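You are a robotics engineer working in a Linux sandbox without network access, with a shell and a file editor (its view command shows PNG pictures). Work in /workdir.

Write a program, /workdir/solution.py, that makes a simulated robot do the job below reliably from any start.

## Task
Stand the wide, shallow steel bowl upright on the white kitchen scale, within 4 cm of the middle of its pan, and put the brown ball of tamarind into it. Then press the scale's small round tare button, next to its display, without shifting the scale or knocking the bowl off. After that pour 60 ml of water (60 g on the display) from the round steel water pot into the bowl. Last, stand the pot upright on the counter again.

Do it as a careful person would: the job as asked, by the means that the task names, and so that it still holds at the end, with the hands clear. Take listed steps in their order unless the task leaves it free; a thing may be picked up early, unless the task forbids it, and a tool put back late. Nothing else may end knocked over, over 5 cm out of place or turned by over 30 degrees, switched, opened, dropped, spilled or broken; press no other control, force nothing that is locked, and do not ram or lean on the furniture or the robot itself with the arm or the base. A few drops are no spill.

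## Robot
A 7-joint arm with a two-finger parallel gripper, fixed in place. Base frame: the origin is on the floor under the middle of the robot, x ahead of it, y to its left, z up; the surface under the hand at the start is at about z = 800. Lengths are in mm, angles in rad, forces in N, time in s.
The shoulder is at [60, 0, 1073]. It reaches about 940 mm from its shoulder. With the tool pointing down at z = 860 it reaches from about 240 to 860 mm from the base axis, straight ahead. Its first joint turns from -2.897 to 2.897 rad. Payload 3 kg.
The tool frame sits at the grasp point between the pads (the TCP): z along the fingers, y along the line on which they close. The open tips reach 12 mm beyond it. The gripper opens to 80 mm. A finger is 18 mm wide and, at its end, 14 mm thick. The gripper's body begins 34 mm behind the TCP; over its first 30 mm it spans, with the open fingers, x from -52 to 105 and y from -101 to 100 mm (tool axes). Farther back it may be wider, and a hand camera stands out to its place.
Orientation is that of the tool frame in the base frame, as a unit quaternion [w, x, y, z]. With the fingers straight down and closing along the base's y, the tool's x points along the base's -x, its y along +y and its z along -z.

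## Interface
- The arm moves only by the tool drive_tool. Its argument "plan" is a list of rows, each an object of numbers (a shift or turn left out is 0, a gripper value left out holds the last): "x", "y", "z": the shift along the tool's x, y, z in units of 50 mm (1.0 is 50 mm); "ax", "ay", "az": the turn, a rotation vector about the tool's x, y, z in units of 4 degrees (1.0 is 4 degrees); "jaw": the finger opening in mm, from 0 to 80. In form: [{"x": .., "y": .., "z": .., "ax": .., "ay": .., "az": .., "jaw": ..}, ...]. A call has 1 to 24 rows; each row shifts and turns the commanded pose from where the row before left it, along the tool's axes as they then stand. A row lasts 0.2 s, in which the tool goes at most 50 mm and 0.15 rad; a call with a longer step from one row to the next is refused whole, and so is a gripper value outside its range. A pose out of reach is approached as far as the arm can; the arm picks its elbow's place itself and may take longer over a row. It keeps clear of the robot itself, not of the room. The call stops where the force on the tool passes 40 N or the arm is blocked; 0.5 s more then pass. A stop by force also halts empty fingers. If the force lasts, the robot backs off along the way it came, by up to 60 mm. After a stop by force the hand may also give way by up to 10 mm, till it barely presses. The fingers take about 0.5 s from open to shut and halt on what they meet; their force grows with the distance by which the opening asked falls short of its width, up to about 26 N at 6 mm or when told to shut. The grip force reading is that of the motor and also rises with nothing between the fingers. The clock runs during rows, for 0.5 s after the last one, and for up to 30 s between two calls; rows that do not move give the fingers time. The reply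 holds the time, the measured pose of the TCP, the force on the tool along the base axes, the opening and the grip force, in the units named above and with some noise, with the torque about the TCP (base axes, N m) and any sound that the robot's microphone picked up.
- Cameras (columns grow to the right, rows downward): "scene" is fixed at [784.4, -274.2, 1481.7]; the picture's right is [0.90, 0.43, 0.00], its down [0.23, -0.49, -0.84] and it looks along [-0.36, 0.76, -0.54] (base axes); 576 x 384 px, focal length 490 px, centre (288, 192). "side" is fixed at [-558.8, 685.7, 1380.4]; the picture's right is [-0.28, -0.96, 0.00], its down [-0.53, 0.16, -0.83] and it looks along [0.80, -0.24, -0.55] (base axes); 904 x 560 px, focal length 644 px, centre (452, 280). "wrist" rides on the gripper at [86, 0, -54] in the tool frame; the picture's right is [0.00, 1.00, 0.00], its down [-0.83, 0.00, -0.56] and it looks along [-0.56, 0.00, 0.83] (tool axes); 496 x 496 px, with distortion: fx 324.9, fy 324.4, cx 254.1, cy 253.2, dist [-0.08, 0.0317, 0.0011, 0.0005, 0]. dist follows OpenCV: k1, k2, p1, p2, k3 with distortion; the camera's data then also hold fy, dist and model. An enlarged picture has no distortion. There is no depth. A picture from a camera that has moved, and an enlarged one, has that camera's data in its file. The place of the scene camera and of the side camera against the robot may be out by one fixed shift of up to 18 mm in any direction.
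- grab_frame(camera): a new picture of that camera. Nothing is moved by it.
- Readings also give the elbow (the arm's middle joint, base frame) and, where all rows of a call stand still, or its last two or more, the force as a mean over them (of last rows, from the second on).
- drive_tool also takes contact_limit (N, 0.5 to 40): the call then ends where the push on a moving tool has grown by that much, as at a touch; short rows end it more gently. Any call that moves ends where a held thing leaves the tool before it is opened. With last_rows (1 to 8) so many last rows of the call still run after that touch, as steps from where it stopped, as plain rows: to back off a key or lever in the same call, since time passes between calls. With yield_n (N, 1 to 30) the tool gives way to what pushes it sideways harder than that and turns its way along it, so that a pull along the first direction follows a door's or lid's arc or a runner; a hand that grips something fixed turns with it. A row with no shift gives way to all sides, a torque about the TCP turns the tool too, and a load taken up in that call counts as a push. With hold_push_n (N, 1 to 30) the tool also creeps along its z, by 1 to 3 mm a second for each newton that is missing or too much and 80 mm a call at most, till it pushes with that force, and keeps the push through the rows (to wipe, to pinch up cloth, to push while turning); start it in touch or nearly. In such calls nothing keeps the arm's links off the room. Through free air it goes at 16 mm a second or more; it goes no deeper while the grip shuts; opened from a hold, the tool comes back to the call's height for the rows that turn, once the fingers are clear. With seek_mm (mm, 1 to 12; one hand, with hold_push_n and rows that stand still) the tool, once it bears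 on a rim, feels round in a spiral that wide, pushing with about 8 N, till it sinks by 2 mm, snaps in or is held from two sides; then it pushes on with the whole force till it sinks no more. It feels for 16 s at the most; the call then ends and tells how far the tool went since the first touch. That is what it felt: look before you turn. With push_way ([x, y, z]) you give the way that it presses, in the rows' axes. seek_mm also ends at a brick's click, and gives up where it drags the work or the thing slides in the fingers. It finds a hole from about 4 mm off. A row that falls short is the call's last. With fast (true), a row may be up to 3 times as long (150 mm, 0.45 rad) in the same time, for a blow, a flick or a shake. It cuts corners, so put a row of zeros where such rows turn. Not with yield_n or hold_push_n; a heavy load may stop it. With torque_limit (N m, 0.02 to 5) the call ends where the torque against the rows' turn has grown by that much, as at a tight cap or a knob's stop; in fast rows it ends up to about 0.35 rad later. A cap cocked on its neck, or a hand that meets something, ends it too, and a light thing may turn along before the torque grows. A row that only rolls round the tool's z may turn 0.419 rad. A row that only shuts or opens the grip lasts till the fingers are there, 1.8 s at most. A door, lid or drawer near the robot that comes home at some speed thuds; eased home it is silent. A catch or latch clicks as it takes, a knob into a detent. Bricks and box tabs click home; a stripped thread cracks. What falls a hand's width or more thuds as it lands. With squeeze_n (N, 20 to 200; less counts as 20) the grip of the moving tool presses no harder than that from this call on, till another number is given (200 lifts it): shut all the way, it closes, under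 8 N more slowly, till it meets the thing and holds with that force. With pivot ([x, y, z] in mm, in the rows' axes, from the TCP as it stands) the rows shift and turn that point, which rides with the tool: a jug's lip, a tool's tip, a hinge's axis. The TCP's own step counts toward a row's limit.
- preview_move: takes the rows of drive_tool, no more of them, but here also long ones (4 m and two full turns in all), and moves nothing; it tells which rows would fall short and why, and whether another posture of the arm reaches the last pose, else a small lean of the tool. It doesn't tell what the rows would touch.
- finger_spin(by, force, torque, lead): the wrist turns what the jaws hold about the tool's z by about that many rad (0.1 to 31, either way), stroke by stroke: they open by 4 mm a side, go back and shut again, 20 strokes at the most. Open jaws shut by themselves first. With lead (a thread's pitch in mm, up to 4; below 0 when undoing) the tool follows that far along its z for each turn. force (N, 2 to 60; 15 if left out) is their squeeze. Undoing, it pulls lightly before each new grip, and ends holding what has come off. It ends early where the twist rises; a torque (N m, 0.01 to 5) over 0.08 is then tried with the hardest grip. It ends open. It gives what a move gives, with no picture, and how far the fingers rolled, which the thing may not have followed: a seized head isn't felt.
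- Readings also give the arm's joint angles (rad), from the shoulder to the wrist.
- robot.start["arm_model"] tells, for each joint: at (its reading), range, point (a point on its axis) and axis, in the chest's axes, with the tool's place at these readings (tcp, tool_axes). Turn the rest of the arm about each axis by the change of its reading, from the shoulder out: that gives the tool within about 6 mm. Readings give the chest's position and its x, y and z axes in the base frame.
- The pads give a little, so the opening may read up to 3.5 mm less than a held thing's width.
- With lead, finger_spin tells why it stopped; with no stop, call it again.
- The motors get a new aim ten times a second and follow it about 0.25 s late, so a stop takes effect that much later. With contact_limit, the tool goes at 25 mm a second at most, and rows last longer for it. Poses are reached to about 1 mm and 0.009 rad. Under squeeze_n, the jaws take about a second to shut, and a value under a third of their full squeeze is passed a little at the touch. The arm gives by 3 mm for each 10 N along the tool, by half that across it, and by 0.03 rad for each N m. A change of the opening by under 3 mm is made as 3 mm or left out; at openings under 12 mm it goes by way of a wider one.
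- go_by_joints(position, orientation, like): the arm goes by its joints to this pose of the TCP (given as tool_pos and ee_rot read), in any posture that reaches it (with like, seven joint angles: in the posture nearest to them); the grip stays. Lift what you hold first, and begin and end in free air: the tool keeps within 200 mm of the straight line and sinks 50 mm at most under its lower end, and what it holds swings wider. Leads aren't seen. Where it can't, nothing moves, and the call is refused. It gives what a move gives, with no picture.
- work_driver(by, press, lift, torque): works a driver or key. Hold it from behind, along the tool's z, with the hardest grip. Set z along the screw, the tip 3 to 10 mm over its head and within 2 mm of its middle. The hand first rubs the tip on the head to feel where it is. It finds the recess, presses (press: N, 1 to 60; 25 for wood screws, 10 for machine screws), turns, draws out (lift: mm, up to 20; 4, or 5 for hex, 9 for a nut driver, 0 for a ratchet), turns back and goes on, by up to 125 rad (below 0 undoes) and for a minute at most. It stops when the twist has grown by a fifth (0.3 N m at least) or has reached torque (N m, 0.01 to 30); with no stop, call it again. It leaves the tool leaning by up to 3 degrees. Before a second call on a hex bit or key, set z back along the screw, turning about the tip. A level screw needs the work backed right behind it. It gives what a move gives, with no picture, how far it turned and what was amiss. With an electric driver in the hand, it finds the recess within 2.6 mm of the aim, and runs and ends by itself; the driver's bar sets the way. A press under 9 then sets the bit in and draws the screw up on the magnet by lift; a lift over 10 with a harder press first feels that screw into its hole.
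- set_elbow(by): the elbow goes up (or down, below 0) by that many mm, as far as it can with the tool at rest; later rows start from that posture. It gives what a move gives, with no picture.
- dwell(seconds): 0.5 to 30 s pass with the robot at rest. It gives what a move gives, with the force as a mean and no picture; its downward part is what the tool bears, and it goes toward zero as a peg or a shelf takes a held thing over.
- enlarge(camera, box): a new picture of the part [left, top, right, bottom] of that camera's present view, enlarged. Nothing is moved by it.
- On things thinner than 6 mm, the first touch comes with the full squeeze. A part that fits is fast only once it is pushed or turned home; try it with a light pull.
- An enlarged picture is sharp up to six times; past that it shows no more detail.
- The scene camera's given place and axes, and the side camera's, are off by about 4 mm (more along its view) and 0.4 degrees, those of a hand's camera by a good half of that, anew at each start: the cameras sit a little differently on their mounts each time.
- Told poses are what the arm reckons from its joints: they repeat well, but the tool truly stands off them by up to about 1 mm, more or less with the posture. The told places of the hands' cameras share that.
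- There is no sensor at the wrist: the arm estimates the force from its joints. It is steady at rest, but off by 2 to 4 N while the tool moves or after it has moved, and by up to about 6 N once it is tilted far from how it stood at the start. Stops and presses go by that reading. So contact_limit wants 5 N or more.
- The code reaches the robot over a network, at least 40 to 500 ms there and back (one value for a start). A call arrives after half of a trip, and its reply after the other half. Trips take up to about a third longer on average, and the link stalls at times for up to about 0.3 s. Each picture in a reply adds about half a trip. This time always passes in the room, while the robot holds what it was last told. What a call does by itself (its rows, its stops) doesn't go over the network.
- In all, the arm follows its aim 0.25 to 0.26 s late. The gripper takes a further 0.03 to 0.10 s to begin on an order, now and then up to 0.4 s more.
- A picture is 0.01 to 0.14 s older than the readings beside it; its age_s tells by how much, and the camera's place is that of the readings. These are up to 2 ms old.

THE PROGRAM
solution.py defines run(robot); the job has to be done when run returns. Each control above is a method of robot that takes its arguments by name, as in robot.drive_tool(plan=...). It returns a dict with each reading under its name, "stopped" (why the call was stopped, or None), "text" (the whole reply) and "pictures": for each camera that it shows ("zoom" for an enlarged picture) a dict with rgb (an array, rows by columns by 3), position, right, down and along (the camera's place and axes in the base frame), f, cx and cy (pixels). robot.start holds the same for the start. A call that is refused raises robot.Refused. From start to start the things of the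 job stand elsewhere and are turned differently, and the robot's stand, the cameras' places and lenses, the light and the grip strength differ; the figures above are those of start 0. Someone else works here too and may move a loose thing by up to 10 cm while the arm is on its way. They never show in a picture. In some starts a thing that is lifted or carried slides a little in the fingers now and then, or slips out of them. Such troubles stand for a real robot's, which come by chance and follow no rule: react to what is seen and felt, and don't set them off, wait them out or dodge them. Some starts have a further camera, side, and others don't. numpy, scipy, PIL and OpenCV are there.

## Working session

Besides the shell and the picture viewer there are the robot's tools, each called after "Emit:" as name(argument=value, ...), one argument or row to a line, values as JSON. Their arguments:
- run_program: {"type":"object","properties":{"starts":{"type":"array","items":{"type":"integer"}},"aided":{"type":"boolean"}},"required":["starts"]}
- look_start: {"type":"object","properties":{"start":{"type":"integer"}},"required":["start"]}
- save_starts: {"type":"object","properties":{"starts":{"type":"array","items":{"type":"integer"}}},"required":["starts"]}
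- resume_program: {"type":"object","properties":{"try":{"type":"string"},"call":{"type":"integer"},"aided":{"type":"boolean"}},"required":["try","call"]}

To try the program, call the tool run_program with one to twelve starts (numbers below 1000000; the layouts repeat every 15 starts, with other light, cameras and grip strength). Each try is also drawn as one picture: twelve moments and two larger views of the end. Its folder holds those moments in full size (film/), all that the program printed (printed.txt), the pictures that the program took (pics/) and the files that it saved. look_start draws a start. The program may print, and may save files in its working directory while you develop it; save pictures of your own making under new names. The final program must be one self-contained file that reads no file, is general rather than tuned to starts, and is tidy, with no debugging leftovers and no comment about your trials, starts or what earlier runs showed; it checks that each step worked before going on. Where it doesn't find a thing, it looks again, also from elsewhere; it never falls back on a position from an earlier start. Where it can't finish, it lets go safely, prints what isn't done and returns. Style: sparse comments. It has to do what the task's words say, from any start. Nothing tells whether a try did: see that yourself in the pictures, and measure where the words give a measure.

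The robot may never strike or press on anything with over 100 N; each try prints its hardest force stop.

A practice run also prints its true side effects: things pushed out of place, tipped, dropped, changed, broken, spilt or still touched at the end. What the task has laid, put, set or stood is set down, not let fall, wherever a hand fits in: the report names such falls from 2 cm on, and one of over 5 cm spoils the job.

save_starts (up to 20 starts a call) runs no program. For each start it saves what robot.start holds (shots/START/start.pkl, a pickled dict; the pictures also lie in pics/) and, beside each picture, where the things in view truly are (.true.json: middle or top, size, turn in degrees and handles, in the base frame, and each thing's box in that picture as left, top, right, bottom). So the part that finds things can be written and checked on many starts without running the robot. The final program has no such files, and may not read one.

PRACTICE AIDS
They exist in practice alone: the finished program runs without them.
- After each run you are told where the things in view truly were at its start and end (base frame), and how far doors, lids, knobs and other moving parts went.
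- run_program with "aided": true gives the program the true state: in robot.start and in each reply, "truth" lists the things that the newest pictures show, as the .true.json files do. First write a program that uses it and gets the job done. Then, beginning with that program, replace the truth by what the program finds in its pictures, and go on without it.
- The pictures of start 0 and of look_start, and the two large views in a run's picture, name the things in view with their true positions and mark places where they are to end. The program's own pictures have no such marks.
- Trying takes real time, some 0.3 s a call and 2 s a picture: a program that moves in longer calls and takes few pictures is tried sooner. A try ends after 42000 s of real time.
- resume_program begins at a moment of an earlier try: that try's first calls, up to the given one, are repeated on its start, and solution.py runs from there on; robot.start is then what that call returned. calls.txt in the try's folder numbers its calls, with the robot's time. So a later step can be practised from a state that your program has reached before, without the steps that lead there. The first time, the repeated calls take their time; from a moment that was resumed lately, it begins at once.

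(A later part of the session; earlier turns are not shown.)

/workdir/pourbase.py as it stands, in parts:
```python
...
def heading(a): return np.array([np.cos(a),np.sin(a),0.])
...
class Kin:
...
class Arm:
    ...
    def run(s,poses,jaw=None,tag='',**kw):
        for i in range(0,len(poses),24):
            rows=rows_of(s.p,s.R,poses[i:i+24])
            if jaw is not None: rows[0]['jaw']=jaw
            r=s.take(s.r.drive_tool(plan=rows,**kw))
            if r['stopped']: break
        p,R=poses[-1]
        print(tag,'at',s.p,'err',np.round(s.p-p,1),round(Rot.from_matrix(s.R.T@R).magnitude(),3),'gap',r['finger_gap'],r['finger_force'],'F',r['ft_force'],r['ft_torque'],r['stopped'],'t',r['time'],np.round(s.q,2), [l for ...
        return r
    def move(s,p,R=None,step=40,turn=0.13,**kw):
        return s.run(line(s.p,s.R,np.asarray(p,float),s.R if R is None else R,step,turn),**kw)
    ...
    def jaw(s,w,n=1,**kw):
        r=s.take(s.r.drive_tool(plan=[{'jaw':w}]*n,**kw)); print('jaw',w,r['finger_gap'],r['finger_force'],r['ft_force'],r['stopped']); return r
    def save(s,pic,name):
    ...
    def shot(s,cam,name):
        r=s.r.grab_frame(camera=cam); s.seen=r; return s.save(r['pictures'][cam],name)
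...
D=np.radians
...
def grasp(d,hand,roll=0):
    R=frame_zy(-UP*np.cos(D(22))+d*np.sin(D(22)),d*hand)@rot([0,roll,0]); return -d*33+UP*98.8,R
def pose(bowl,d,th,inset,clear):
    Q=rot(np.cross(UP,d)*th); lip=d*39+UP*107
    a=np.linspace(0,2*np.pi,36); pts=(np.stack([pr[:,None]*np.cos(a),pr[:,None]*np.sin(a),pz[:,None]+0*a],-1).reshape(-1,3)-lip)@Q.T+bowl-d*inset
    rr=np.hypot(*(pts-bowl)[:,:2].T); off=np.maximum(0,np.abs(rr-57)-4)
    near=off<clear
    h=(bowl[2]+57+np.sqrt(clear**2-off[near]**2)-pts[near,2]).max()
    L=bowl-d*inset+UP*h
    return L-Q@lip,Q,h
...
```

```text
truly, parts that move: kitchen scale tare button slides from 0 (shut) to 2 (open) mm: -0 at the start, -0 to -0 on the way, -0 at the end; sink side top drawer slides from 0 (shut) to 368 (open) mm: 0 at the start, 0 to 0 on the way, 0 at the end
(0.4, 0, 1)
 at [ 641.3  107.2 1000.4] err [ 0.3 -0.3 -0.4] 0.008 gap 29.7 0.1 F [0.4, -0.1, -0.9] [-0.19, 0.03, 0.06] None t 3.6 [ 0.56  0.09 -0.38  2.3   0.08  0.38  1.52] []
moved [0. 0. 0.]
 at [681.7 114.9 898.6] err [ 0.1 -0.1 -0.2] 0.005 gap 29.7 0.1 F [0.6, -0.1, -2.5] [-0.01, -0.16, -0.01] None t 5.7 [ 0.49  0.4  -0.28  2.17  0.37  0.21  1.3 ] []
jaw 0 5.2 41.6 [0.6, 0.9, -0.3] None
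 at [681.6 115.2 967.9] err [ 0.   0.2 -0.9] 0.005 gap 5.2 41.4 F [0.5, -0.5, -5.2] [-0.07, 0.03, -0.13] None t 8.3 [ 0.57  0.26 -0.38  2.17  0.25  0.36  1.4 ] []
{'name': 'steel water pot', 'centre': [714.0, 121.0, 923.0], 'size': [105.0, 106.0, 107.0], 'yaw': -40.0, 'tilt': 2, 'foot_top_z': [867.0, 978.0]}
 at [394.3 212.2 967.6] err [0.2 0.4 0.8] 0.01 gap 5.2 40.9 F [0.3, 1.2, -7.6] [-0.15, 0.04, -0.03] None t 13.5 [ 0.71 -0.41 -0.21  2.94 -0.27  0.24  1.77] []
 at [394.5 211.5 922.4] err [ 0.4 -0.3 -0.4] 0.009 gap 5.2 41.1 F [0.2, -0.8, -4.3] [-0.04, 0.02, -0.11] None t 14.7 [ 0.67 -0.24 -0.19  2.96 -0.3   0.03  1.77] []
{'name': 'steel water pot', 'centre': [422.0, 229.0, 877.0], 'size': [105.0, 106.0, 107.0], 'yaw': -17.0, 'tilt': 2, 'foot_top_z': [821.0, 933.0]}
 at [394.5 211.9 917.1] err [0.4 0.1 6.3] 0.012 gap 5.2 41.2 F [-0.4, -0.2, -6.0] [-0.06, 0.09, 0.03] stopped in row 4: the force on the tool changed by as much as was asked; the commanded pose now lies on the row's line, as far along as the tool got t 16.4 [ 0.64 -0.21 -0.16  2.96 -0.3  -0.    1.79] []
jaw 25 25.2 0.0 [-0.5, 0.1, -2.3] None
 at [378.6 201.8 963.7] err [-0.1 -0.2  0. ] 0.006 gap 25.2 0.1 F [-0.2, -0.6, -3.4] [0.22, -0.08, 0.0] None t 18.3 [ 0.69 -0.47 -0.19  3.   -0.26  0.23  1.74] []
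 at [ 347.4  156.8 1047.8] err [ 0.3 -0.5 -0.2] 0.009 gap 25.2 0.1 F [0.5, 0.7, -2.4] [-0.3, -0.12, 0.03] None t 22.2 [ 1.1  -0.81 -0.57  2.75 -0.44  1.15  0.31] []
WEIGHT (430, 0.9263859391212463)

start 4: the program ran to its end; ended at 23 s after 17 calls; force stops 0; side effects: none; picture: runs/009_start4/film.png
truly, at the start (base frame, mm): steel small bowl middle [133.0, 599.0, 829.0], turned -67.0 degrees; kitchen scale pan top [338.0, 498.0, 818.0], turned -12.0 degrees; tamarind pulp middle [283.0, 742.0, 812.0], turned 61.0 degrees; kitchen scale tare button middle [370.0, 384.0, 819.0], slid to -0.0 (shut 0.0, open 2.0); steel water pot middle [476.0, 26.0, 854.0], turned -80.0 degrees; granite counter top [382.0, 523.0, 800.0], turned -45.0 degrees; kitchen scale middle [334.0, 480.0, 809.0], turned -12.0 degrees; garlic middle [600.0, 419.0, 816.0], turned -45.0 degrees
truly, at the end (base frame, mm): steel small bowl middle [133.0, 599.0, 829.0], turned -67.0 degrees; kitchen scale pan top [338.0, 498.0, 818.0], turned -12.0 degrees; tamarind pulp middle [283.0, 742.0, 812.0], turned 61.0 degrees; kitchen scale tare button middle [370.0, 384.0, 819.0], slid to -0.0 (shut 0.0, open 2.0); steel water pot middle [342.0, 497.0, 872.0], turned -20.0 degrees; granite counter top [382.0, 523.0, 800.0], turned -45.0 degrees; kitchen scale middle [334.0, 480.0, 809.0], turned -12.0 degrees; garlic middle [600.0, 419.0, 816.0], turned -45.0 degrees
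truly, parts that move: kitchen scale tare button slides from 0 (shut) to 2 (open) mm: -0 at the start, -0 to -0 on the way, -0 at the end; big burner knob turns from 0 (shut) to 180 (open) degrees: 0 at the start, 0 to 0 on the way, 0 at the end; stove side top drawer slides from 0 (shut) to 368 (open) mm: 0 at the start, 0 to 0 on the way, 0 at the end
(0.25, 90, 1)
 at [ 480.9  -48.4 1000.8] err [ 0.3 -0.3  0. ] 0.003 gap 30.2 0.2 F [-0.6, 1.2, 0.6] [-0.08, 0.06, 0.08] None t 2.7 [ 0.46 -0.28 -0.69  2.51  0.24  0.97 -0.41] []
moved [0. 0. 0.]
 at [477.4  -7.7 899.2] err [-0.7 -0.8  0.4] 0.001 gap 30.2 0.0 F [0.1, 1.2, 1.0] [-0.11, 0.01, 0.13] None t 4.6 [ 0.57 -0.03 -0.69  2.6   0.56  0.72 -0.63] []
jaw 0 5.2 26.6 [-0.4, 0.9, 2.9] None
 at [478.5  -6.1 968.2] err [ 0.4  0.8 -0.6] 0.014 gap 5.2 27.5 F [-0.6, 0.6, -4.5] [-0.12, -0.12, -0.12] None t 7.3 [ 0.5  -0.23 -0.64  2.58  0.31  0.84 -0.4 ] []
{'name': 'steel water pot', 'centre': [477.0, 23.0, 922.0], 'size': [105.0, 106.0, 107.0], 'yaw': -77.0, 'tilt': 2, 'foot_top_z': [865.0, 978.0]}
 at [367.4 481.1 967. ] err [ 0.8 -0.4  0.2] 0.003 gap 5.2 26.9 F [0.0, 1.1, -2.8] [-0.15, -0.21, 0.1] None t 16.3 [ 1.06  0.23 -0.16  2.06  0.51  0.98 -0.47] []
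 at [366.9 481.7 923.1] err [0.3 0.2 0.3] 0.004 gap 5.2 26.9 F [-0.2, 1.0, -3.1] [-0.15, -0.04, 0.05] None t 17.6 [ 1.05  0.3  -0.14  2.08  0.55  0.9  -0.52] []
{'name': 'steel water pot', 'centre': [341.0, 497.0, 877.0], 'size': [105.0, 106.0, 107.0], 'yaw': -20.0, 'tilt': 2, 'foot_top_z': [821.0, 933.0]}
 at [367.  481.7 918.8] err [0.4 0.2 8. ] 0.003 gap 5.2 27.2 F [0.0, -0.9, -2.3] [0.14, -0.15, -0.07] stopped in row 5: the force on the tool changed by as much as was asked; the commanded pose now lies on the row's line, as far along as the tool got t 19.3 [ 1.04  0.31 -0.14  2.08  0.55  0.9  -0.52] []
jaw 25 25.2 0.0 [-0.1, -0.7, 0.0] None
 at [383.3 472.1 964.8] err [-0.1 -0.6 -0.5] 0.01 gap 25.2 0.1 F [0.8, 1.0, 0.8] [-0.17, 0.07, 0.1] None t 21.3 [ 1.02  0.25 -0.15  2.03  0.49  1.01 -0.49] []
 at [ 315.9  395.8 1048.3] err [-0.2 -0.1  0.3] 0.006 gap 25.2 0.0 F [-0.4, 0.6, 1.6] [-0.07, 0.03, 0.0] None t 22.8 [ 1.09 -0.2  -0.09  2.36 -0.02  0.98 -0.04] []
WEIGHT (384, 0.9129238128662109)

start 5: the program ran to its end; ended at 27 s after 17 calls; force stops 0; side effects: none; picture: runs/009_start5/film.png
truly, at the start (base frame, mm): steel small bowl middle [192.0, 607.0, 829.0], turned -155.0 degrees; kitchen scale pan top [388.0, 486.0, 818.0], turned -45.0 degrees; tamarind pulp middle [139.0, 850.0, 812.0], turned -162.0 degrees; kitchen scale tare button middle [354.0, 373.0, 819.0], slid to -0.0 (shut 0.0, open 2.0); steel water pot middle [643.0, 187.0, 854.0], turned 91.0 degrees; granite counter top [417.0, 559.0, 800.0], turned -45.0 degrees; kitchen scale middle [375.0, 473.0, 809.0], turned -45.0 degrees
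truly, at the end (base frame, mm): steel small bowl middle [192.0, 607.0, 829.0], turned -155.0 degrees; kitchen scale pan top [388.0, 486.0, 818.0], turned -45.0 degrees; tamarind pulp middle [139.0, 850.0, 812.0], turned -162.0 degrees; kitchen scale tare button middle [354.0, 373.0, 819.0], slid to -0.0 (shut 0.0, open 2.0); steel water pot middle [390.0, 483.0, 872.0], turned 134.0 degrees; granite counter top [417.0, 559.0, 800.0], turned -45.0 degrees; kitchen scale middle [375.0, 473.0, 809.0], turned -45.0 degrees; garlic middle [637.0, 452.0, 816.0], turned -45.0 degrees
truly, parts that move: kitchen scale tare button slides from 0 (shut) to 2 (open) mm: -0 at the start, -0 to -0 on the way, -0 at the end; big burner knob turns from 0 (shut) to 180 (open) degrees: 0 at the start, 0 to 0 on the way, 0 at the end
(0.4, 0, -1)
 at [ 572.1  164.7 1001.1] err [-0.2  0.4  0.3] 0.005 gap 30.2 0.1 F [-1.4, -0.9, -0.1] [0.09, -0.25, 0.15] None t 4.5 [ 0.53 -0.06 -0.23  2.48 -0.04  0.34 -1.54] []
moved [0. 0. 0.]
 at [612.3 176.8 898.1] err [ 0.7 -0.1 -0.7] 0.005 gap 30.2 0.2 F [-1.8, -1.4, -0.7] [0.12, -0.3, 0.12] None t 6.9 [ 0.46  0.28 -0.12  2.37  0.19  0.11 -1.72] []
jaw 0 3.5 27.7 [-1.2, -0.9, -0.7] None
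 at [610.9 176.8 968.3] err [-0.7 -0.1 -0.5] 0.006 gap 3.5 27.8 F [-1.1, 0.0, -4.8] [-0.01, -0.09, -0.07] None t 9.8 [ 0.51  0.11 -0.19  2.36  0.05  0.29 -1.6 ] []
{'name': 'steel water pot', 'centre': [640.0, 186.0, 923.0], 'size': [105.0, 106.0, 107.0], 'yaw': 96.0, 'tilt': 4, 'foot_top_z': [865.0, 981.0]}
 at [369.1 458.4 966.7] err [-0.2  0.  -0.1] 0.002 gap 3.2 28.1 F [-1.1, -0.7, -3.8] [0.04, -0.25, 0.05] None t 16.6 [ 0.8   0.05  0.18  2.45 -0.02  0.25 -1.56] []
 at [369.1 457.9 922.2] err [-0.2 -0.5 -0.6] 0.006 gap 2.9 27.8 F [-2.3, -0.6, -3.8] [-0.09, -0.15, 0.0] None t 17.9 [ 0.92  0.15  0.05  2.46 -0.04  0.14 -1.54] []
{'name': 'steel water pot', 'centre': [388.0, 484.0, 877.0], 'size': [105.0, 106.0, 107.0], 'yaw': 134.0, 'tilt': 4, 'foot_top_z': [820.0, 935.0]}
 at [369.1 458.7 918.8] err [-0.2  0.3  8. ] 0.007 gap 2.9 28.0 F [-2.9, -0.9, -2.9] [0.08, -0.28, -0.07] stopped in row 4: the force on the tool changed by as much as was asked; the commanded pose now lies on the row's line, as far along as the tool got t 19.8 [ 0.91  0.16  0.06  2.46 -0.03  0.13 -1.54] []
jaw 25 24.9 0.1 [-2.4, -1.2, 0.0] None
 at [359.  442.7 964.4] err [ 0.6 -0.5 -0.8] 0.0 gap 24.9 0.0 F [-1.3, -0.7, -0.9] [0.07, -0.26, 0.02] None t 22.0 [ 0.9   0.01  0.08  2.51  0.    0.24 -1.57] []
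 at [ 314.1  411.6 1048.6] err [-0.1 -0.6  0.6] 0.005 gap 24.9 0.2 F [0.0, -0.6, 0.2] [-0.02, -0.01, -0.04] None t 25.9 [ 0.84 -0.17  0.17  2.32  0.04  0.99  0.01] []
WEIGHT (400, 0.9513177275657654)

start 6: the program ran to its end; ended at 23 s after 17 calls; force stops 0; side effects: none; picture: runs/009_start6/film.png
truly, at the start (base frame, mm): steel small bowl middle [498.0, 411.0, 829.0], turned -153.0 degrees; kitchen scale pan top [585.0, 174.0, 818.0], turned -74.0 degrees; tamarind pulp middle [495.0, 557.0, 812.0], turned 165.0 degrees; kitchen scale tare button middle [501.0, 92.0, 819.0], slid to -0.0 (shut 0.0, open 2.0); steel water pot middle [504.0, -194.0, 854.0], turned -51.0 degrees; granite counter top [640.0, 150.0, 800.0], turned -90.0 degrees; kitchen scale middle [568.0, 169.0, 809.0], turned -74.0 degrees; garlic middle [720.0, -17.0, 816.0], turned -90.0 degrees
truly, at the end (base frame, mm): steel small bowl middle [498.0, 411.0, 829.0], turned -153.0 degrees; kitchen scale pan top [585.0, 174.0, 818.0], turned -74.0 degrees; tamarind pulp middle [495.0, 557.0, 812.0], turned 165.0 degrees; kitchen scale tare button middle [501.0, 92.0, 819.0], slid to -0.0 (shut 0.0, open 2.0); steel water pot middle [586.0, 172.0, 872.0], turned -9.0 degrees; granite counter top [640.0, 150.0, 800.0], turned -90.0 degrees; kitchen scale middle [568.0, 169.0, 809.0], turned -74.0 degrees; garlic middle [720.0, -17.0, 816.0], turned -90.0 degrees; sink side top drawer middle [516.0, 255.0, 614.0], slid to 0.0 (shut 0.0, open 368.0)
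truly, parts that move: kitchen scale tare button slides from 0 (shut) to 2 (open) mm: -0 at the start, -0 to -0 on the way, -0 at the end; big burner knob turns from 0 (shut) to 180 (open) degrees: 0 at the start, 0 to 0 on the way, 0 at the end; stove side top drawer slides from 0 (shut) to 368 (open) mm: 0 at the start, 0 to 0 on the way, 0 at the end; sink side top drawer slides from 0 (shut) to 368 (open) mm: 0 at the start, 0 to 0 on the way, 0 at the end
(0.30000000000000004, 60, 1)
 at [ 443.9 -238.7 1000.1] err [-0.4 -0.7 -0.7] 0.006 gap 29.8 0.0 F [0.4, -0.5, 0.3] [0.09, -0.11, -0.01] None t 3.1 [-0.21 -0.25 -0.44  2.56  0.4   0.74  0.  ] []
moved [0. 0. 0.]
 at [ 478.1 -213.2  898.8] err [0.7 0.4 0. ] 0.003 gap 29.8 0.2 F [0.9, 0.2, 0.6] [0.18, -0.05, 0.01] None t 5.5 [-0.1   0.06 -0.41  2.54  0.8   0.52 -0.26] []
jaw 0 4.7 36.3 [0.0, 1.6, 1.2] None
 at [ 478.2 -213.9  969.2] err [ 0.8 -0.3  0.4] 0.01 gap 4.7 35.7 F [-0.2, 0.4, -2.3] [0.07, -0.01, -0.03] None t 8.2 [-0.13 -0.14 -0.41  2.55  0.51  0.62 -0.01] []
{'name': 'steel water pot', 'centre': [504.0, -196.0, 923.0], 'size': [105.0, 106.0, 107.0], 'yaw': -51.0, 'tilt': 2, 'foot_top_z': [867.0, 979.0]}
 at [579.  142.1 966.7] err [ 0.4  0.5 -0.1] 0.004 gap 4.7 36.2 F [-0.4, -0.3, -1.3] [-0.08, -0.31, -0.09] None t 15.3 [ 0.24  0.07 -0.04  2.32  0.58  0.68 -0.04] []
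 at [578.3 141.3 922.4] err [-0.3 -0.3 -0.4] 0.007 gap 4.7 36.1 F [0.3, -0.2, -2.2] [-0.11, 0.07, 0.15] None t 16.6 [ 0.24  0.15 -0.02  2.34  0.66  0.59 -0.12] []
{'name': 'steel water pot', 'centre': [586.0, 172.0, 877.0], 'size': [105.0, 106.0, 107.0], 'yaw': -9.0, 'tilt': 2, 'foot_top_z': [821.0, 932.0]}
 at [579.  141.7 917.7] err [0.4 0.1 6.9] 0.004 gap 4.7 36.0 F [0.4, 1.3, -1.2] [-0.07, 0.14, 0.07] stopped in row 4: the force on the tool changed by as much as was asked; the commanded pose now lies on the row's line, as far along as the tool got t 18.4 [ 0.24  0.17 -0.02  2.33  0.67  0.59 -0.14] []
jaw 25 24.5 0.2 [0.4, 1.0, 1.8] None
 at [574.6 123.1 964.3] err [-0.7 -0.3  0. ] 0.0 gap 24.5 0.1 F [0.3, 0.1, 2.2] [0.04, -0.03, 0.03] None t 20.5 [ 0.22  0.05 -0.05  2.34  0.59  0.69 -0.08] []
 at [ 486.   145.9 1048. ] err [0.7 0.6 0. ] 0.003 gap 24.5 0.0 F [0.1, 0.8, 0.4] [-0.01, -0.01, -0.06] None t 22.7 [ 0.27 -0.26  0.06  2.42  0.02  0.98 -0.01] []
WEIGHT (413, 0.9371659159660339)

start 7: the program ran to its end; ended at 28 s after 17 calls; force stops 0; side effects: none; picture: runs/009_start7/film.png
truly, at the start (base frame, mm): steel small bowl middle [114.0, 443.0, 829.0], turned -127.0 degrees; kitchen scale pan top [333.0, 518.0, 818.0], turned 0.0 degrees; tamarind pulp middle [-4.0, 840.0, 812.0], turned 170.0 degrees; kitchen scale tare button middle [388.0, 414.0, 819.0], slid to -0.0 (shut 0.0, open 2.0); steel water pot middle [701.0, 322.0, 854.0], turned 17.0 degrees; granite counter top [350.0, 590.0, 800.0], turned 0.0 degrees; kitchen scale middle [333.0, 500.0, 809.0], turned 0.0 degrees
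truly, at the end (base frame, mm): steel small bowl middle [114.0, 443.0, 829.0], turned -127.0 degrees; kitchen scale pan top [333.0, 518.0, 818.0], turned 0.0 degrees; tamarind pulp middle [-4.0, 840.0, 812.0], turned 170.0 degrees; kitchen scale tare button middle [388.0, 414.0, 819.0], slid to -0.0 (shut 0.0, open 2.0); steel water pot middle [333.0, 518.0, 872.0], turned 54.0 degrees; granite counter top [350.0, 590.0, 800.0], turned 0.0 degrees; kitchen scale middle [333.0, 500.0, 809.0], turned 0.0 degrees; garlic middle [533.0, 670.0, 816.0], turned 0.0 degrees; sink side top drawer middle [245.0, 466.0, 614.0], slid to 0.0 (shut 0.0, open 368.0)
truly, parts that move: kitchen scale tare button slides from 0 (shut) to 2 (open) mm: -0 at the start, -0 to -0 on the way, -0 at the end; sink side top drawer slides from 0 (shut) to 368 (open) mm: 0 at the start, 0 to 0 on the way, 0 at the end
(0.4, 0, 1)
 at [ 635.1  288.3 1001.1] err [ 0.4 -0.4  0.3] 0.005 gap 29.6 0.1 F [0.1, 0.4, -2.3] [-0.08, -0.06, 0.02] None t 4.7 [ 0.5   0.22 -0.04  2.11  0.03  0.42  1.55] []
moved [0. 0. 0.]
 at [670.8 307.1 898.6] err [-0.7 -0.1 -0.2] 0.003 gap 29.6 0.1 F [-0.3, 1.6, -2.0] [-0.07, -0.11, 0.12] None t 7.3 [ 0.53  0.5  -0.06  1.98  0.1   0.28  1.5 ] []
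jaw 0 4.8 28.4 [0.2, 0.5, -1.4] None
 at [671.4 306.7 968.2] err [-0.1 -0.5 -0.6] 0.007 gap 4.8 29.5 F [0.3, -0.2, -7.0] [-0.03, 0.03, 0.01] None t 10.1 [ 0.56  0.38 -0.09  1.97  0.08  0.42  1.52] []
{'name': 'steel water pot', 'centre': [701.0, 321.0, 923.0], 'size': [105.0, 106.0, 107.0], 'yaw': 18.0, 'tilt': 2, 'foot_top_z': [867.0, 979.0]}
 at [317.4 488.9 966.9] err [-0.2  0.1  0.1] 0.006 gap 4.8 29.4 F [0.5, -1.3, -7.4] [0.34, -0.09, 0.09] None t 17.6 [ 0.91  0.05  0.18  2.45 -0.04  0.25  1.61] []
 at [318.4 488.8 922.4] err [ 0.8 -0.  -0.4] 0.007 gap 4.8 28.7 F [0.0, -0.4, -5.9] [-0.09, -0.03, 0.1] None t 18.9 [ 0.91  0.16  0.16  2.46 -0.08  0.14  1.62] []
{'name': 'steel water pot', 'centre': [334.0, 518.0, 878.0], 'size': [105.0, 106.0, 107.0], 'yaw': 54.0, 'tilt': 2, 'foot_top_z': [822.0, 934.0]}
 at [317.9 489.3 916.9] err [0.3 0.5 6.1] 0.006 gap 4.8 29.1 F [0.6, 0.3, -3.9] [-0.02, 0.0, -0.03] stopped in row 4: the force on the tool changed by as much as was asked; the commanded pose now lies on the row's line, as far along as the tool got t 20.9 [ 0.92  0.17  0.15  2.46 -0.1   0.12  1.64] []
jaw 25 24.8 0.1 [1.0, 1.0, -1.1] None
 at [309.3 472.  962.2] err [ 0.1 -0.8 -1.3] 0.003 gap 24.8 0.1 F [0.6, 0.1, -2.2] [0.03, 0.11, 0.32] None t 23.1 [ 0.9   0.01  0.18  2.52 -0.02  0.23  1.58] []
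 at [ 332.7  414.6 1049.1] err [-0.3  0.6  1.1] 0.004 gap 24.8 0.0 F [-0.2, 0.9, -1.1] [-0.21, -0.06, 0.04] None t 27.1 [ 0.87 -0.13  0.12  2.28  0.02  0.99 -0.11] []
WEIGHT (382, 0.950654923915863)

start 8: the program ran to its end; ended at 23 s after 16 calls; force stops 0; side effects: none; picture: runs/009_start8/film.png
truly, at the start (base frame, mm): steel small bowl middle [491.0, -162.0, 829.0], turned 38.0 degrees; kitchen scale pan top [401.0, -358.0, 818.0], turned -118.0 degrees; tamarind pulp middle [681.0, -176.0, 812.0], turned -168.0 degrees; kitchen scale tare button middle [283.0, -357.0, 819.0], slid to -0.0 (shut 0.0, open 2.0); steel water pot middle [158.0, -260.0, 854.0], turned 137.0 degrees; granite counter top [453.0, -382.0, 800.0], turned -135.0 degrees; kitchen scale middle [385.0, -349.0, 809.0], turned -118.0 degrees; garlic middle [384.0, -596.0, 816.0], turned -135.0 degrees
truly, at the end (base frame, mm): steel small bowl middle [491.0, -162.0, 829.0], turned 38.0 degrees; kitchen scale pan top [401.0, -358.0, 818.0], turned -118.0 degrees; tamarind pulp middle [681.0, -176.0, 812.0], turned -168.0 degrees; kitchen scale tare button middle [283.0, -357.0, 819.0], slid to -0.0 (shut 0.0, open 2.0); steel water pot middle [401.0, -357.0, 872.0], turned 163.0 degrees; granite counter top [453.0, -382.0, 800.0], turned -135.0 degrees; kitchen scale middle [385.0, -349.0, 809.0], turned -118.0 degrees; garlic middle [384.0, -596.0, 816.0], turned -135.0 degrees
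truly, parts that move: kitchen scale tare button slides from 0 (shut) to 2 (open) mm: -0 at the start, -0 to -0 on the way, -0 at the end; sink side top drawer slides from 0 (shut) to 368 (open) mm: 0 at the start, 0 to 0 on the way, 0 at the end
(np.float64(0.06495135319570844), -150, 1)
 at [ 214.9 -307.1 1000.3] err [-0.5 -0.1 -0.5] 0.001 gap 30.0 0.0 F [-0.5, 0.0, 1.0] [-0.14, 0.06, 0.04] None t 2.8 [ 0.08 -0.63 -1.05  2.52 -0.57  1.44 -1.44] []
moved [0. 0. 0.]
 at [ 183.  -280.5  899. ] err [-0.5  0.4  0.2] 0.002 gap 30.0 0.0 F [-1.2, -0.5, 2.2] [-0.03, -0.34, -0.07] None t 4.8 [ 0.09 -0.55 -1.25  2.72 -0.7   1.16 -1.42] []
jaw 0 2.8 34.3 [-1.1, 0.6, 1.9] None
 at [ 183.6 -280.7  969.5] err [0.1 0.2 0.7] 0.005 gap 2.8 33.6 F [-1.7, 2.1, -5.1] [-0.33, -0.27, 0.04] None t 7.5 [-0.04 -0.7  -1.02  2.66 -0.64  1.39 -1.43] []
{'name': 'steel water pot', 'centre': [157.0, -260.0, 924.0], 'size': [105.0, 106.0, 107.0], 'yaw': 140.0, 'tilt': 1, 'foot_top_z': [868.0, 979.0]}
 at [ 433.4 -366.7  964.8] err [ 0.8  0.  -2. ] 0.006 gap 2.8 34.1 F [-2.0, 1.7, -2.4] [-0.33, -0.35, -0.06] None t 12.6 [ 1.39 -0.54 -1.98  1.96 -0.6   1.42 -1.61] []
 at [ 432.2 -366.4  923.2] err [-0.4  0.3  0.4] 0.008 gap 2.8 34.3 F [0.2, 1.8, -2.6] [-0.24, -0.28, 0.13] None t 13.8 [ 1.43 -0.61 -2.04  1.98 -0.66  1.36 -1.56] []
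{'name': 'steel water pot', 'centre': [400.0, -357.0, 878.0], 'size': [105.0, 106.0, 107.0], 'yaw': 163.0, 'tilt': 1, 'foot_top_z': [823.0, 933.0]}
 at [ 432.4 -366.5  916.7] err [-0.2  0.2  5.9] 0.01 gap 2.8 34.0 F [-1.7, 2.1, -0.7] [-0.55, -0.12, -0.14] stopped in row 5: the force on the tool changed by as much as was asked; the commanded pose now lies on the row's line, as far along as the tool got t 15.5 [ 1.44 -0.62 -2.05  1.98 -0.68  1.35 -1.56] []
jaw 25 24.8 0.1 [-0.9, 2.6, 1.7] None
 at [ 450.1 -372.   963.5] err [-0.4 -0.2  0.4] 0.001 gap 24.8 0.1 F [-2.0, 1.0, 0.4] [-0.19, -0.22, -0.09] None t 17.6 [ 1.44 -0.6  -2.    1.88 -0.63  1.46 -1.59] []
 at [ 308.7 -307.5 1046.8] err [-0.4  1.1 -1.2] 0.009 gap 24.8 0.2 F [0.4, 1.0, 1.0] [-0.15, 0.03, 0.16] None t 22.2 [-0.18 -0.56 -0.68  2.58 -0.39  1.05  0.24] []
WEIGHT (446, 0.86187344789505)

start 15: the program ran to its end; ended at 24 s after 16 calls; force stops 0; side effects: none; picture: runs/009_start15/film.png
truly, at the start (base frame, mm): steel small bowl middle [104.0, 604.0, 829.0], turned -64.0 degrees; kitchen scale pan top [359.0, 526.0, 818.0], turned 0.0 degrees; tamarind pulp middle [175.0, 711.0, 812.0], turned 143.0 degrees; kitchen scale tare button middle [414.0, 422.0, 819.0], slid to -0.0 (shut 0.0, open 2.0); steel water pot middle [628.0, 279.0, 854.0], turned 161.0 degrees; granite counter top [382.0, 523.0, 800.0], turned -45.0 degrees; kitchen scale middle [359.0, 508.0, 809.0], turned 0.0 degrees; garlic middle [556.0, 462.0, 816.0], turned -45.0 degrees
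truly, at the end (base frame, mm): steel small bowl middle [104.0, 604.0, 829.0], turned -64.0 degrees; kitchen scale pan top [359.0, 526.0, 818.0], turned 0.0 degrees; tamarind pulp middle [175.0, 711.0, 812.0], turned 143.0 degrees; kitchen scale tare button middle [414.0, 422.0, 819.0], slid to -0.0 (shut 0.0, open 2.0); steel water pot middle [357.0, 523.0, 872.0], turned -163.0 degrees; granite counter top [382.0, 523.0, 800.0], turned -45.0 degrees; kitchen scale middle [359.0, 508.0, 809.0], turned 0.0 degrees; garlic middle [556.0, 462.0, 816.0], turned -45.0 degrees
truly, parts that move: kitchen scale tare button slides from 0 (shut) to 2 (open) mm: -0 at the start, -0 to -0 on the way, -0 at the end; big burner knob turns from 0 (shut) to 180 (open) degrees: 0 at the start, 0 to 0 on the way, 0 at the end; sink side top drawer slides from 0 (shut) to 368 (open) mm: 0 at the start, 0 to 0 on the way, 0 at the end
(0.4, 0, 1)
 at [ 562.5  246.  1000.7] err [ 1.1 -0.3 -0.1] 0.004 gap 29.7 0.0 F [-1.1, 2.3, 0.4] [-0.36, -0.02, -0.01] None t 3.3 [ 0.7  -0.   -0.25  2.41  0.    0.36  1.57] []
moved [0. 0. 0.]
 at [598.5 263.8 898.8] err [ 0.1 -0.7  0. ] 0.004 gap 29.7 0.1 F [-0.8, 2.0, 0.3] [-0.24, 0.16, -0.15] None t 5.6 [ 0.62  0.32 -0.14  2.3   0.22  0.14  1.4 ] []
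jaw 0 5.7 42.1 [0.2, 1.9, 1.2] None
 at [598.4 265.9 967.9] err [ 0.   1.4 -0.9] 0.009 gap 5.7 42.6 F [0.6, 0.7, -5.4] [-0.08, 0.29, -0.14] None t 8.3 [ 0.7   0.17 -0.23  2.28  0.1   0.32  1.5 ] []
{'name': 'steel water pot', 'centre': [625.0, 280.0, 921.0], 'size': [105.0, 106.0, 107.0], 'yaw': 162.0, 'tilt': 2, 'foot_top_z': [865.0, 978.0]}
 at [344.1 497.7 965.3] err [ 1.4  0.4 -1.5] 0.005 gap 5.7 42.1 F [0.7, -0.1, -5.5] [-0.06, 0.09, -0.02] None t 13.9 [ 1.    0.1   0.05  2.38 -0.02  0.27  1.59] []
 at [342.6 497.2 923.3] err [-0.1 -0.1  0.5] 0.009 gap 5.7 41.8 F [-0.2, 0.7, -4.4] [-0.25, 0.14, -0.05] None t 15.2 [ 1.08  0.2  -0.03  2.4  -0.01  0.17  1.58] []
{'name': 'steel water pot', 'centre': [357.0, 524.0, 877.0], 'size': [105.0, 106.0, 107.0], 'yaw': -163.0, 'tilt': 2, 'foot_top_z': [820.0, 933.0]}
 at [342.6 497.6 918.5] err [-0.1  0.3  7.7] 0.005 gap 5.7 41.5 F [-1.6, 0.5, -1.6] [-0.29, 0.0, 0.04] stopped in row 4: the force on the tool changed by as much as was asked; the commanded pose now lies on the row's line, as far along as the tool got t 17.0 [ 1.07  0.21 -0.02  2.4   0.01  0.15  1.56] []
jaw 25 24.6 0.0 [-1.7, 0.2, 0.5] None
 at [333.7 481.1 964. ] err [ 0.3 -0.2 -1.1] 0.0 gap 24.6 0.1 F [0.5, 0.7, 0.0] [-0.17, 0.28, 0.01] None t 19.2 [ 1.07  0.06 -0.02  2.45  0.    0.24  1.57] []
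 at [ 359.1  422.  1049.2] err [ 0.1 -0.   1.2] 0.003 gap 24.6 0.1 F [-2.2, 2.9, -0.1] [-0.31, -0.3, 0.04] None t 23.1 [ 0.96 -0.07  0.    2.21  0.    1.   -0.1 ] []
WEIGHT (415, 0.9503080248832703)

start 16: the program ran to its end; ended at 29 s after 17 calls; force stops 0; side effects: none; picture: runs/009_start16/film.png
truly, at the start (base frame, mm): steel small bowl middle [120.0, 522.0, 829.0], turned -107.0 degrees; kitchen scale pan top [354.0, 448.0, 818.0], turned -68.0 degrees; tamarind pulp middle [295.0, 806.0, 812.0], turned -11.0 degrees; kitchen scale tare button middle [279.0, 358.0, 819.0], slid to -0.0 (shut 0.0, open 2.0); steel water pot middle [538.0, 96.0, 854.0], turned -56.0 degrees; granite counter top [382.0, 523.0, 800.0], turned -45.0 degrees; kitchen scale middle [338.0, 441.0, 809.0], turned -68.0 degrees
truly, at the end (base frame, mm): steel small bowl middle [120.0, 522.0, 829.0], turned -107.0 degrees; kitchen scale pan top [354.0, 448.0, 818.0], turned -68.0 degrees; tamarind pulp middle [295.0, 806.0, 812.0], turned -11.0 degrees; kitchen scale tare button middle [279.0, 358.0, 819.0], slid to -0.0 (shut 0.0, open 2.0); steel water pot middle [357.0, 446.0, 872.0], turned -12.0 degrees; granite counter top [382.0, 523.0, 800.0], turned -45.0 degrees; kitchen scale middle [338.0, 441.0, 809.0], turned -68.0 degrees; garlic middle [607.0, 412.0, 816.0], turned -45.0 degrees
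truly, parts that move: kitchen scale tare button slides from 0 (shut) to 2 (open) mm: -0 at the start, -0 to -0 on the way, -0 at the end; big burner knob turns from 0 (shut) to 180 (open) degrees: 0 at the start, 0 to 0 on the way, 0 at the end
(0.30000000000000004, 60, 1)
 at [ 514.7   25.2 1000.2] err [ 0.4 -0.5 -0.6] 0.005 gap 30.3 0.0 F [0.1, 0.5, 0.0] [-0.3, -0.03, -0.08] None t 4.1 [ 0.85 -0.34 -0.89  2.57  0.16  0.68  0.18] []
moved [0. 0. 0.]
 at [527.7  64.8 899.6] err [0.2 0.1 0.8] 0.001 gap 30.3 0.1 F [0.8, -0.4, 0.6] [-0.2, -0.23, -0.01] None t 7.3 [ 1.14  0.12 -1.03  2.52  0.9   0.58 -0.33] []
jaw 0 4.8 34.4 [0.8, 0.3, 0.9] None
 at [527.9  65.1 968.2] err [ 0.4  0.4 -0.6] 0.006 gap 4.8 34.1 F [0.5, -0.8, -5.6] [-0.27, -0.03, 0.0] None t 10.6 [ 1.06 -0.22 -1.    2.55  0.31  0.58  0.14] []
{'name': 'steel water pot', 'centre': [538.0, 94.0, 922.0], 'size': [105.0, 106.0, 107.0], 'yaw': -57.0, 'tilt': 2, 'foot_top_z': [866.0, 979.0]}
 at [369.7 418.  966.8] err [ 0.2 -0.2  0. ] 0.005 gap 4.8 34.0 F [0.6, -0.1, -4.2] [-0.17, -0.03, -0.07] None t 18.5 [ 1.45  0.03 -0.58  2.38  0.6   0.68 -0.06] []
 at [369.4 418.5 923. ] err [-0.1  0.3  0.2] 0.005 gap 4.8 34.6 F [0.7, 0.0, -3.7] [-0.08, -0.25, 0.02] None t 20.0 [ 1.43  0.13 -0.55  2.38  0.77  0.62 -0.2 ] []
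{'name': 'steel water pot', 'centre': [356.0, 447.0, 877.0], 'size': [105.0, 106.0, 107.0], 'yaw': -12.0, 'tilt': 2, 'foot_top_z': [821.0, 933.0]}
 at [369.8 418.3 918. ] err [0.3 0.1 7.2] 0.007 gap 4.8 34.2 F [-0.2, -0.4, -1.7] [-0.22, -0.02, 0.01] stopped in row 5: the force on the tool changed by as much as was asked; the commanded pose now lies on the row's line, as far along as the tool got t 22.5 [ 1.42  0.15 -0.54  2.38  0.79  0.62 -0.22] []
jaw 25 24.8 0.0 [0.2, -0.3, 1.1] None
 at [377.7 401.7 963.8] err [-0.5  0.  -0.7] 0.002 gap 24.8 0.1 F [0.3, 1.2, -0.2] [-0.19, -0.02, -0.14] None t 25.1 [ 1.4   0.01 -0.57  2.4   0.61  0.68 -0.1 ] []
 at [ 258.   408.1 1048.4] err [-0.3 -0.7  0.4] 0.009 gap 24.8 0.1 F [0.3, 0.8, 0.0] [-0.1, -0.02, 0.13] None t 27.8 [ 1.44 -0.27 -0.31  2.41 -0.1   0.99  0.21] []
WEIGHT (444, 0.9467305541038513)

start 30: the program ran to its end; ended at 21 s after 16 calls; force stops 0; side effects: none; picture: runs/009_start30/film.png
truly, at the start (base frame, mm): steel small bowl middle [104.0, 604.0, 829.0], turned -64.0 degrees; kitchen scale pan top [359.0, 526.0, 818.0], turned 0.0 degrees; tamarind pulp middle [175.0, 711.0, 812.0], turned 143.0 degrees; kitchen scale tare button middle [414.0, 422.0, 819.0], slid to -0.0 (shut 0.0, open 2.0); steel water pot middle [628.0, 278.0, 854.0], turned 161.0 degrees; granite counter top [382.0, 523.0, 800.0], turned -45.0 degrees; kitchen scale middle [359.0, 508.0, 809.0], turned 0.0 degrees; garlic middle [556.0, 462.0, 816.0], turned -45.0 degrees
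truly, at the end (base frame, mm): steel small bowl middle [104.0, 604.0, 829.0], turned -64.0 degrees; kitchen scale pan top [359.0, 526.0, 818.0], turned 0.0 degrees; tamarind pulp middle [175.0, 711.0, 812.0], turned 143.0 degrees; kitchen scale tare button middle [414.0, 422.0, 819.0], slid to -0.0 (shut 0.0, open 2.0); steel water pot middle [359.0, 525.0, 872.0], turned -162.0 degrees; granite counter top [382.0, 523.0, 800.0], turned -45.0 degrees; kitchen scale middle [359.0, 508.0, 809.0], turned 0.0 degrees; garlic middle [556.0, 462.0, 816.0], turned -45.0 degrees
truly, parts that move: kitchen scale tare button slides from 0 (shut) to 2 (open) mm: -0 at the start, -0 to -0 on the way, -0 at the end; big burner knob turns from 0 (shut) to 180 (open) degrees: 0 at the start, 0 to 0 on the way, 0 at the end; sink side top drawer slides from 0 (shut) to 368 (open) mm: 0 at the start, 0 to 0 on the way, 0 at the end
(0.4, 0, 1)
 at [ 561.4  245.3 1000.2] err [ 0.1 -0.1 -0.6] 0.004 gap 29.8 0.1 F [-0.2, 0.2, 1.4] [-0.08, 0.25, 0.01] None t 3.2 [ 0.78 -0.   -0.32  2.41  0.    0.35  1.57] []
moved [0. 0. 0.]
 at [599.1 264.2 899. ] err [0.7 0.7 0.2] 0.005 gap 29.8 0.0 F [-0.4, 0.8, 2.0] [-0.07, 0.14, -0.11] None t 4.9 [ 0.73  0.33 -0.23  2.29  0.34  0.16  1.31] []
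jaw 0 5.9 20.4 [0.4, 1.3, 2.2] None
 at [598.3 263.7 968.7] err [-0.1  0.2 -0.1] 0.011 gap 5.9 20.4 F [2.0, -1.0, -3.1] [0.14, 0.4, -0.15] None t 7.5 [ 0.83  0.18 -0.37  2.28  0.15  0.32  1.46] []
{'name': 'steel water pot', 'centre': [627.0, 277.0, 923.0], 'size': [105.0, 106.0, 107.0], 'yaw': 163.0, 'tilt': 2, 'foot_top_z': [866.0, 979.0]}
 at [343.5 498.2 967.3] err [0.8 0.9 0.5] 0.005 gap 5.9 20.5 F [0.4, -0.4, -2.3] [-0.17, 0.2, -0.06] None t 12.8 [ 1.13  0.1  -0.08  2.38  0.02  0.28  1.56] []
 at [342.5 497.8 922.6] err [-0.2  0.5 -0.2] 0.002 gap 5.9 19.8 F [-0.5, -0.1, -1.9] [-0.18, 0.13, -0.05] None t 13.9 [ 1.12  0.2  -0.06  2.4   0.04  0.16  1.54] []
{'name': 'steel water pot', 'centre': [358.0, 525.0, 877.0], 'size': [105.0, 106.0, 107.0], 'yaw': -163.0, 'tilt': 2, 'foot_top_z': [821.0, 933.0]}
 at [343.  497.9 917.8] err [0.3 0.6 7. ] 0.009 gap 5.9 19.9 F [0.0, -0.5, -0.3] [-0.12, 0.28, -0.02] stopped in row 4: the force on the tool changed by as much as was asked; the commanded pose now lies on the row's line, as far along as the tool got t 15.4 [ 1.11  0.21 -0.04  2.4   0.06  0.14  1.52] []
jaw 25 25.0 0.0 [0.1, 0.3, 1.5] None
 at [333.4 480.9 964.7] err [-0.3 -0.8  0.4] 0.0 gap 25.0 0.1 F [0.4, 0.9, 0.6] [-0.13, 0.17, -0.16] None t 17.3 [ 1.12  0.06 -0.06  2.46  0.02  0.24  1.55] []
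 at [ 359.6  423.4 1048. ] err [0.6 1.4 0. ] 0.007 gap 25.0 0.1 F [-0.5, 0.7, 1.0] [0.0, 0.17, -0.23] None t 21.1 [ 1.   -0.06 -0.04  2.2  -0.    1.   -0.1 ] []
WEIGHT (442, 0.9148310422897339)
```

```bash
cd /workdir
sed -i "s/        print(tag,'at'/        LOG(tag,'at'/; s/; print('jaw',w/; LOG('jaw',w/" lib1.py pourbase.py
for f in lib1.py pourbase.py; do sed -i "3a def LOG(*a): print(*a,file=open('log.txt','a'))" $f; done
cat pourbase.py > solution.py; cat >> solution.py <<'E'
def run(robot):
    a=Arm(robot); bowl=np.array([365,525,818.]); spot=np.array([560,330,760.])
    d=heading(D(120)); g,R=grasp(d,1)
    def tool(t,b):
        o,Q,h=pose(b,d,D(t),20,7); return o+Q@g,Q@R
    p,_=tool(0,spot); a.move(np.r_[p[:2],a.p[2]],R,step=20); a.move(p,step=15)
    a.run([tool(t,spot) for t in list(range(3,49,3))+[50,52,54,55,56,57,58,58.5]]); robot.dwell(seconds=2.5)
    a.run([tool(t,spot) for t in range(57,-1,-3)])
    p,_=tool(0,bowl); a.move(np.r_[a.p[:2],p[2]],step=15); a.move(p,step=20); robot.dwell(seconds=10)
    a.shot('side','s')
E
```

```text
(no output)
```

Emit:
resume_program(
  try="004_start0",
  call=66,
)

```text
start 0: the program ran to its end; ended at 130 s after 9 calls; force stops 0; side effects: spilled 12 ml or g; grinder lota is still touched; katori was dropped, not set down; something was spilt; picture: runs/010_start0/film.png
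truly, at the start (base frame, mm): steel small bowl middle [104.0, 604.0, 829.0], turned -64.0 degrees; kitchen scale pan top [359.0, 526.0, 818.0], turned 0.0 degrees; tamarind pulp middle [175.0, 711.0, 812.0], turned 143.0 degrees; kitchen scale tare button middle [414.0, 422.0, 819.0], slid to -0.0 (shut 0.0, open 2.0); steel water pot middle [628.0, 279.0, 854.0], turned 161.0 degrees; granite counter top [382.0, 523.0, 800.0], turned -45.0 degrees; kitchen scale middle [359.0, 508.0, 809.0], turned 0.0 degrees
truly, at the end (base frame, mm): steel small bowl middle [365.0, 525.0, 847.0], turned -57.0 degrees; tamarind pulp middle [352.0, 535.0, 834.0], turned -164.0 degrees; kitchen scale tare button middle [414.0, 422.0, 819.0], slid to -0.0 (shut 0.0, open 2.0); steel water pot middle [395.0, 473.0, 936.0], turned -160.0 degrees; granite counter top [382.0, 523.0, 800.0], turned -45.0 degrees; kitchen scale middle [359.0, 508.0, 809.0], turned 0.0 degrees; garlic middle [556.0, 462.0, 816.0], turned -45.0 degrees; sink side top drawer middle [220.0, 510.0, 614.0], slid to 0.0 (shut 0.0, open 368.0)
truly, parts that move: kitchen scale tare button slides from 0 (shut) to 2 (open) mm: -0 at the start, -0 to -0 on the way, -0 at the end; sink side top drawer slides from 0 (shut) to 368 (open) mm: 0 at the start, 0 to 0 on the way, 0 at the end; big burner knob turns from 0 (shut) to 180 (open) degrees: 0 at the start, 0 to 0 on the way, 0 at the end; stove side top drawer slides from 0 (shut) to 368 (open) mm: 0 at the start, 0 to 0 on the way, 0 at the end
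```

```bash
cd /workdir; tail -n 3 runs/010_start0/calls.txt
```

```text
73 118.9 s drive_tool
74 129.6 s dwell
75 129.8 s grab_frame
```

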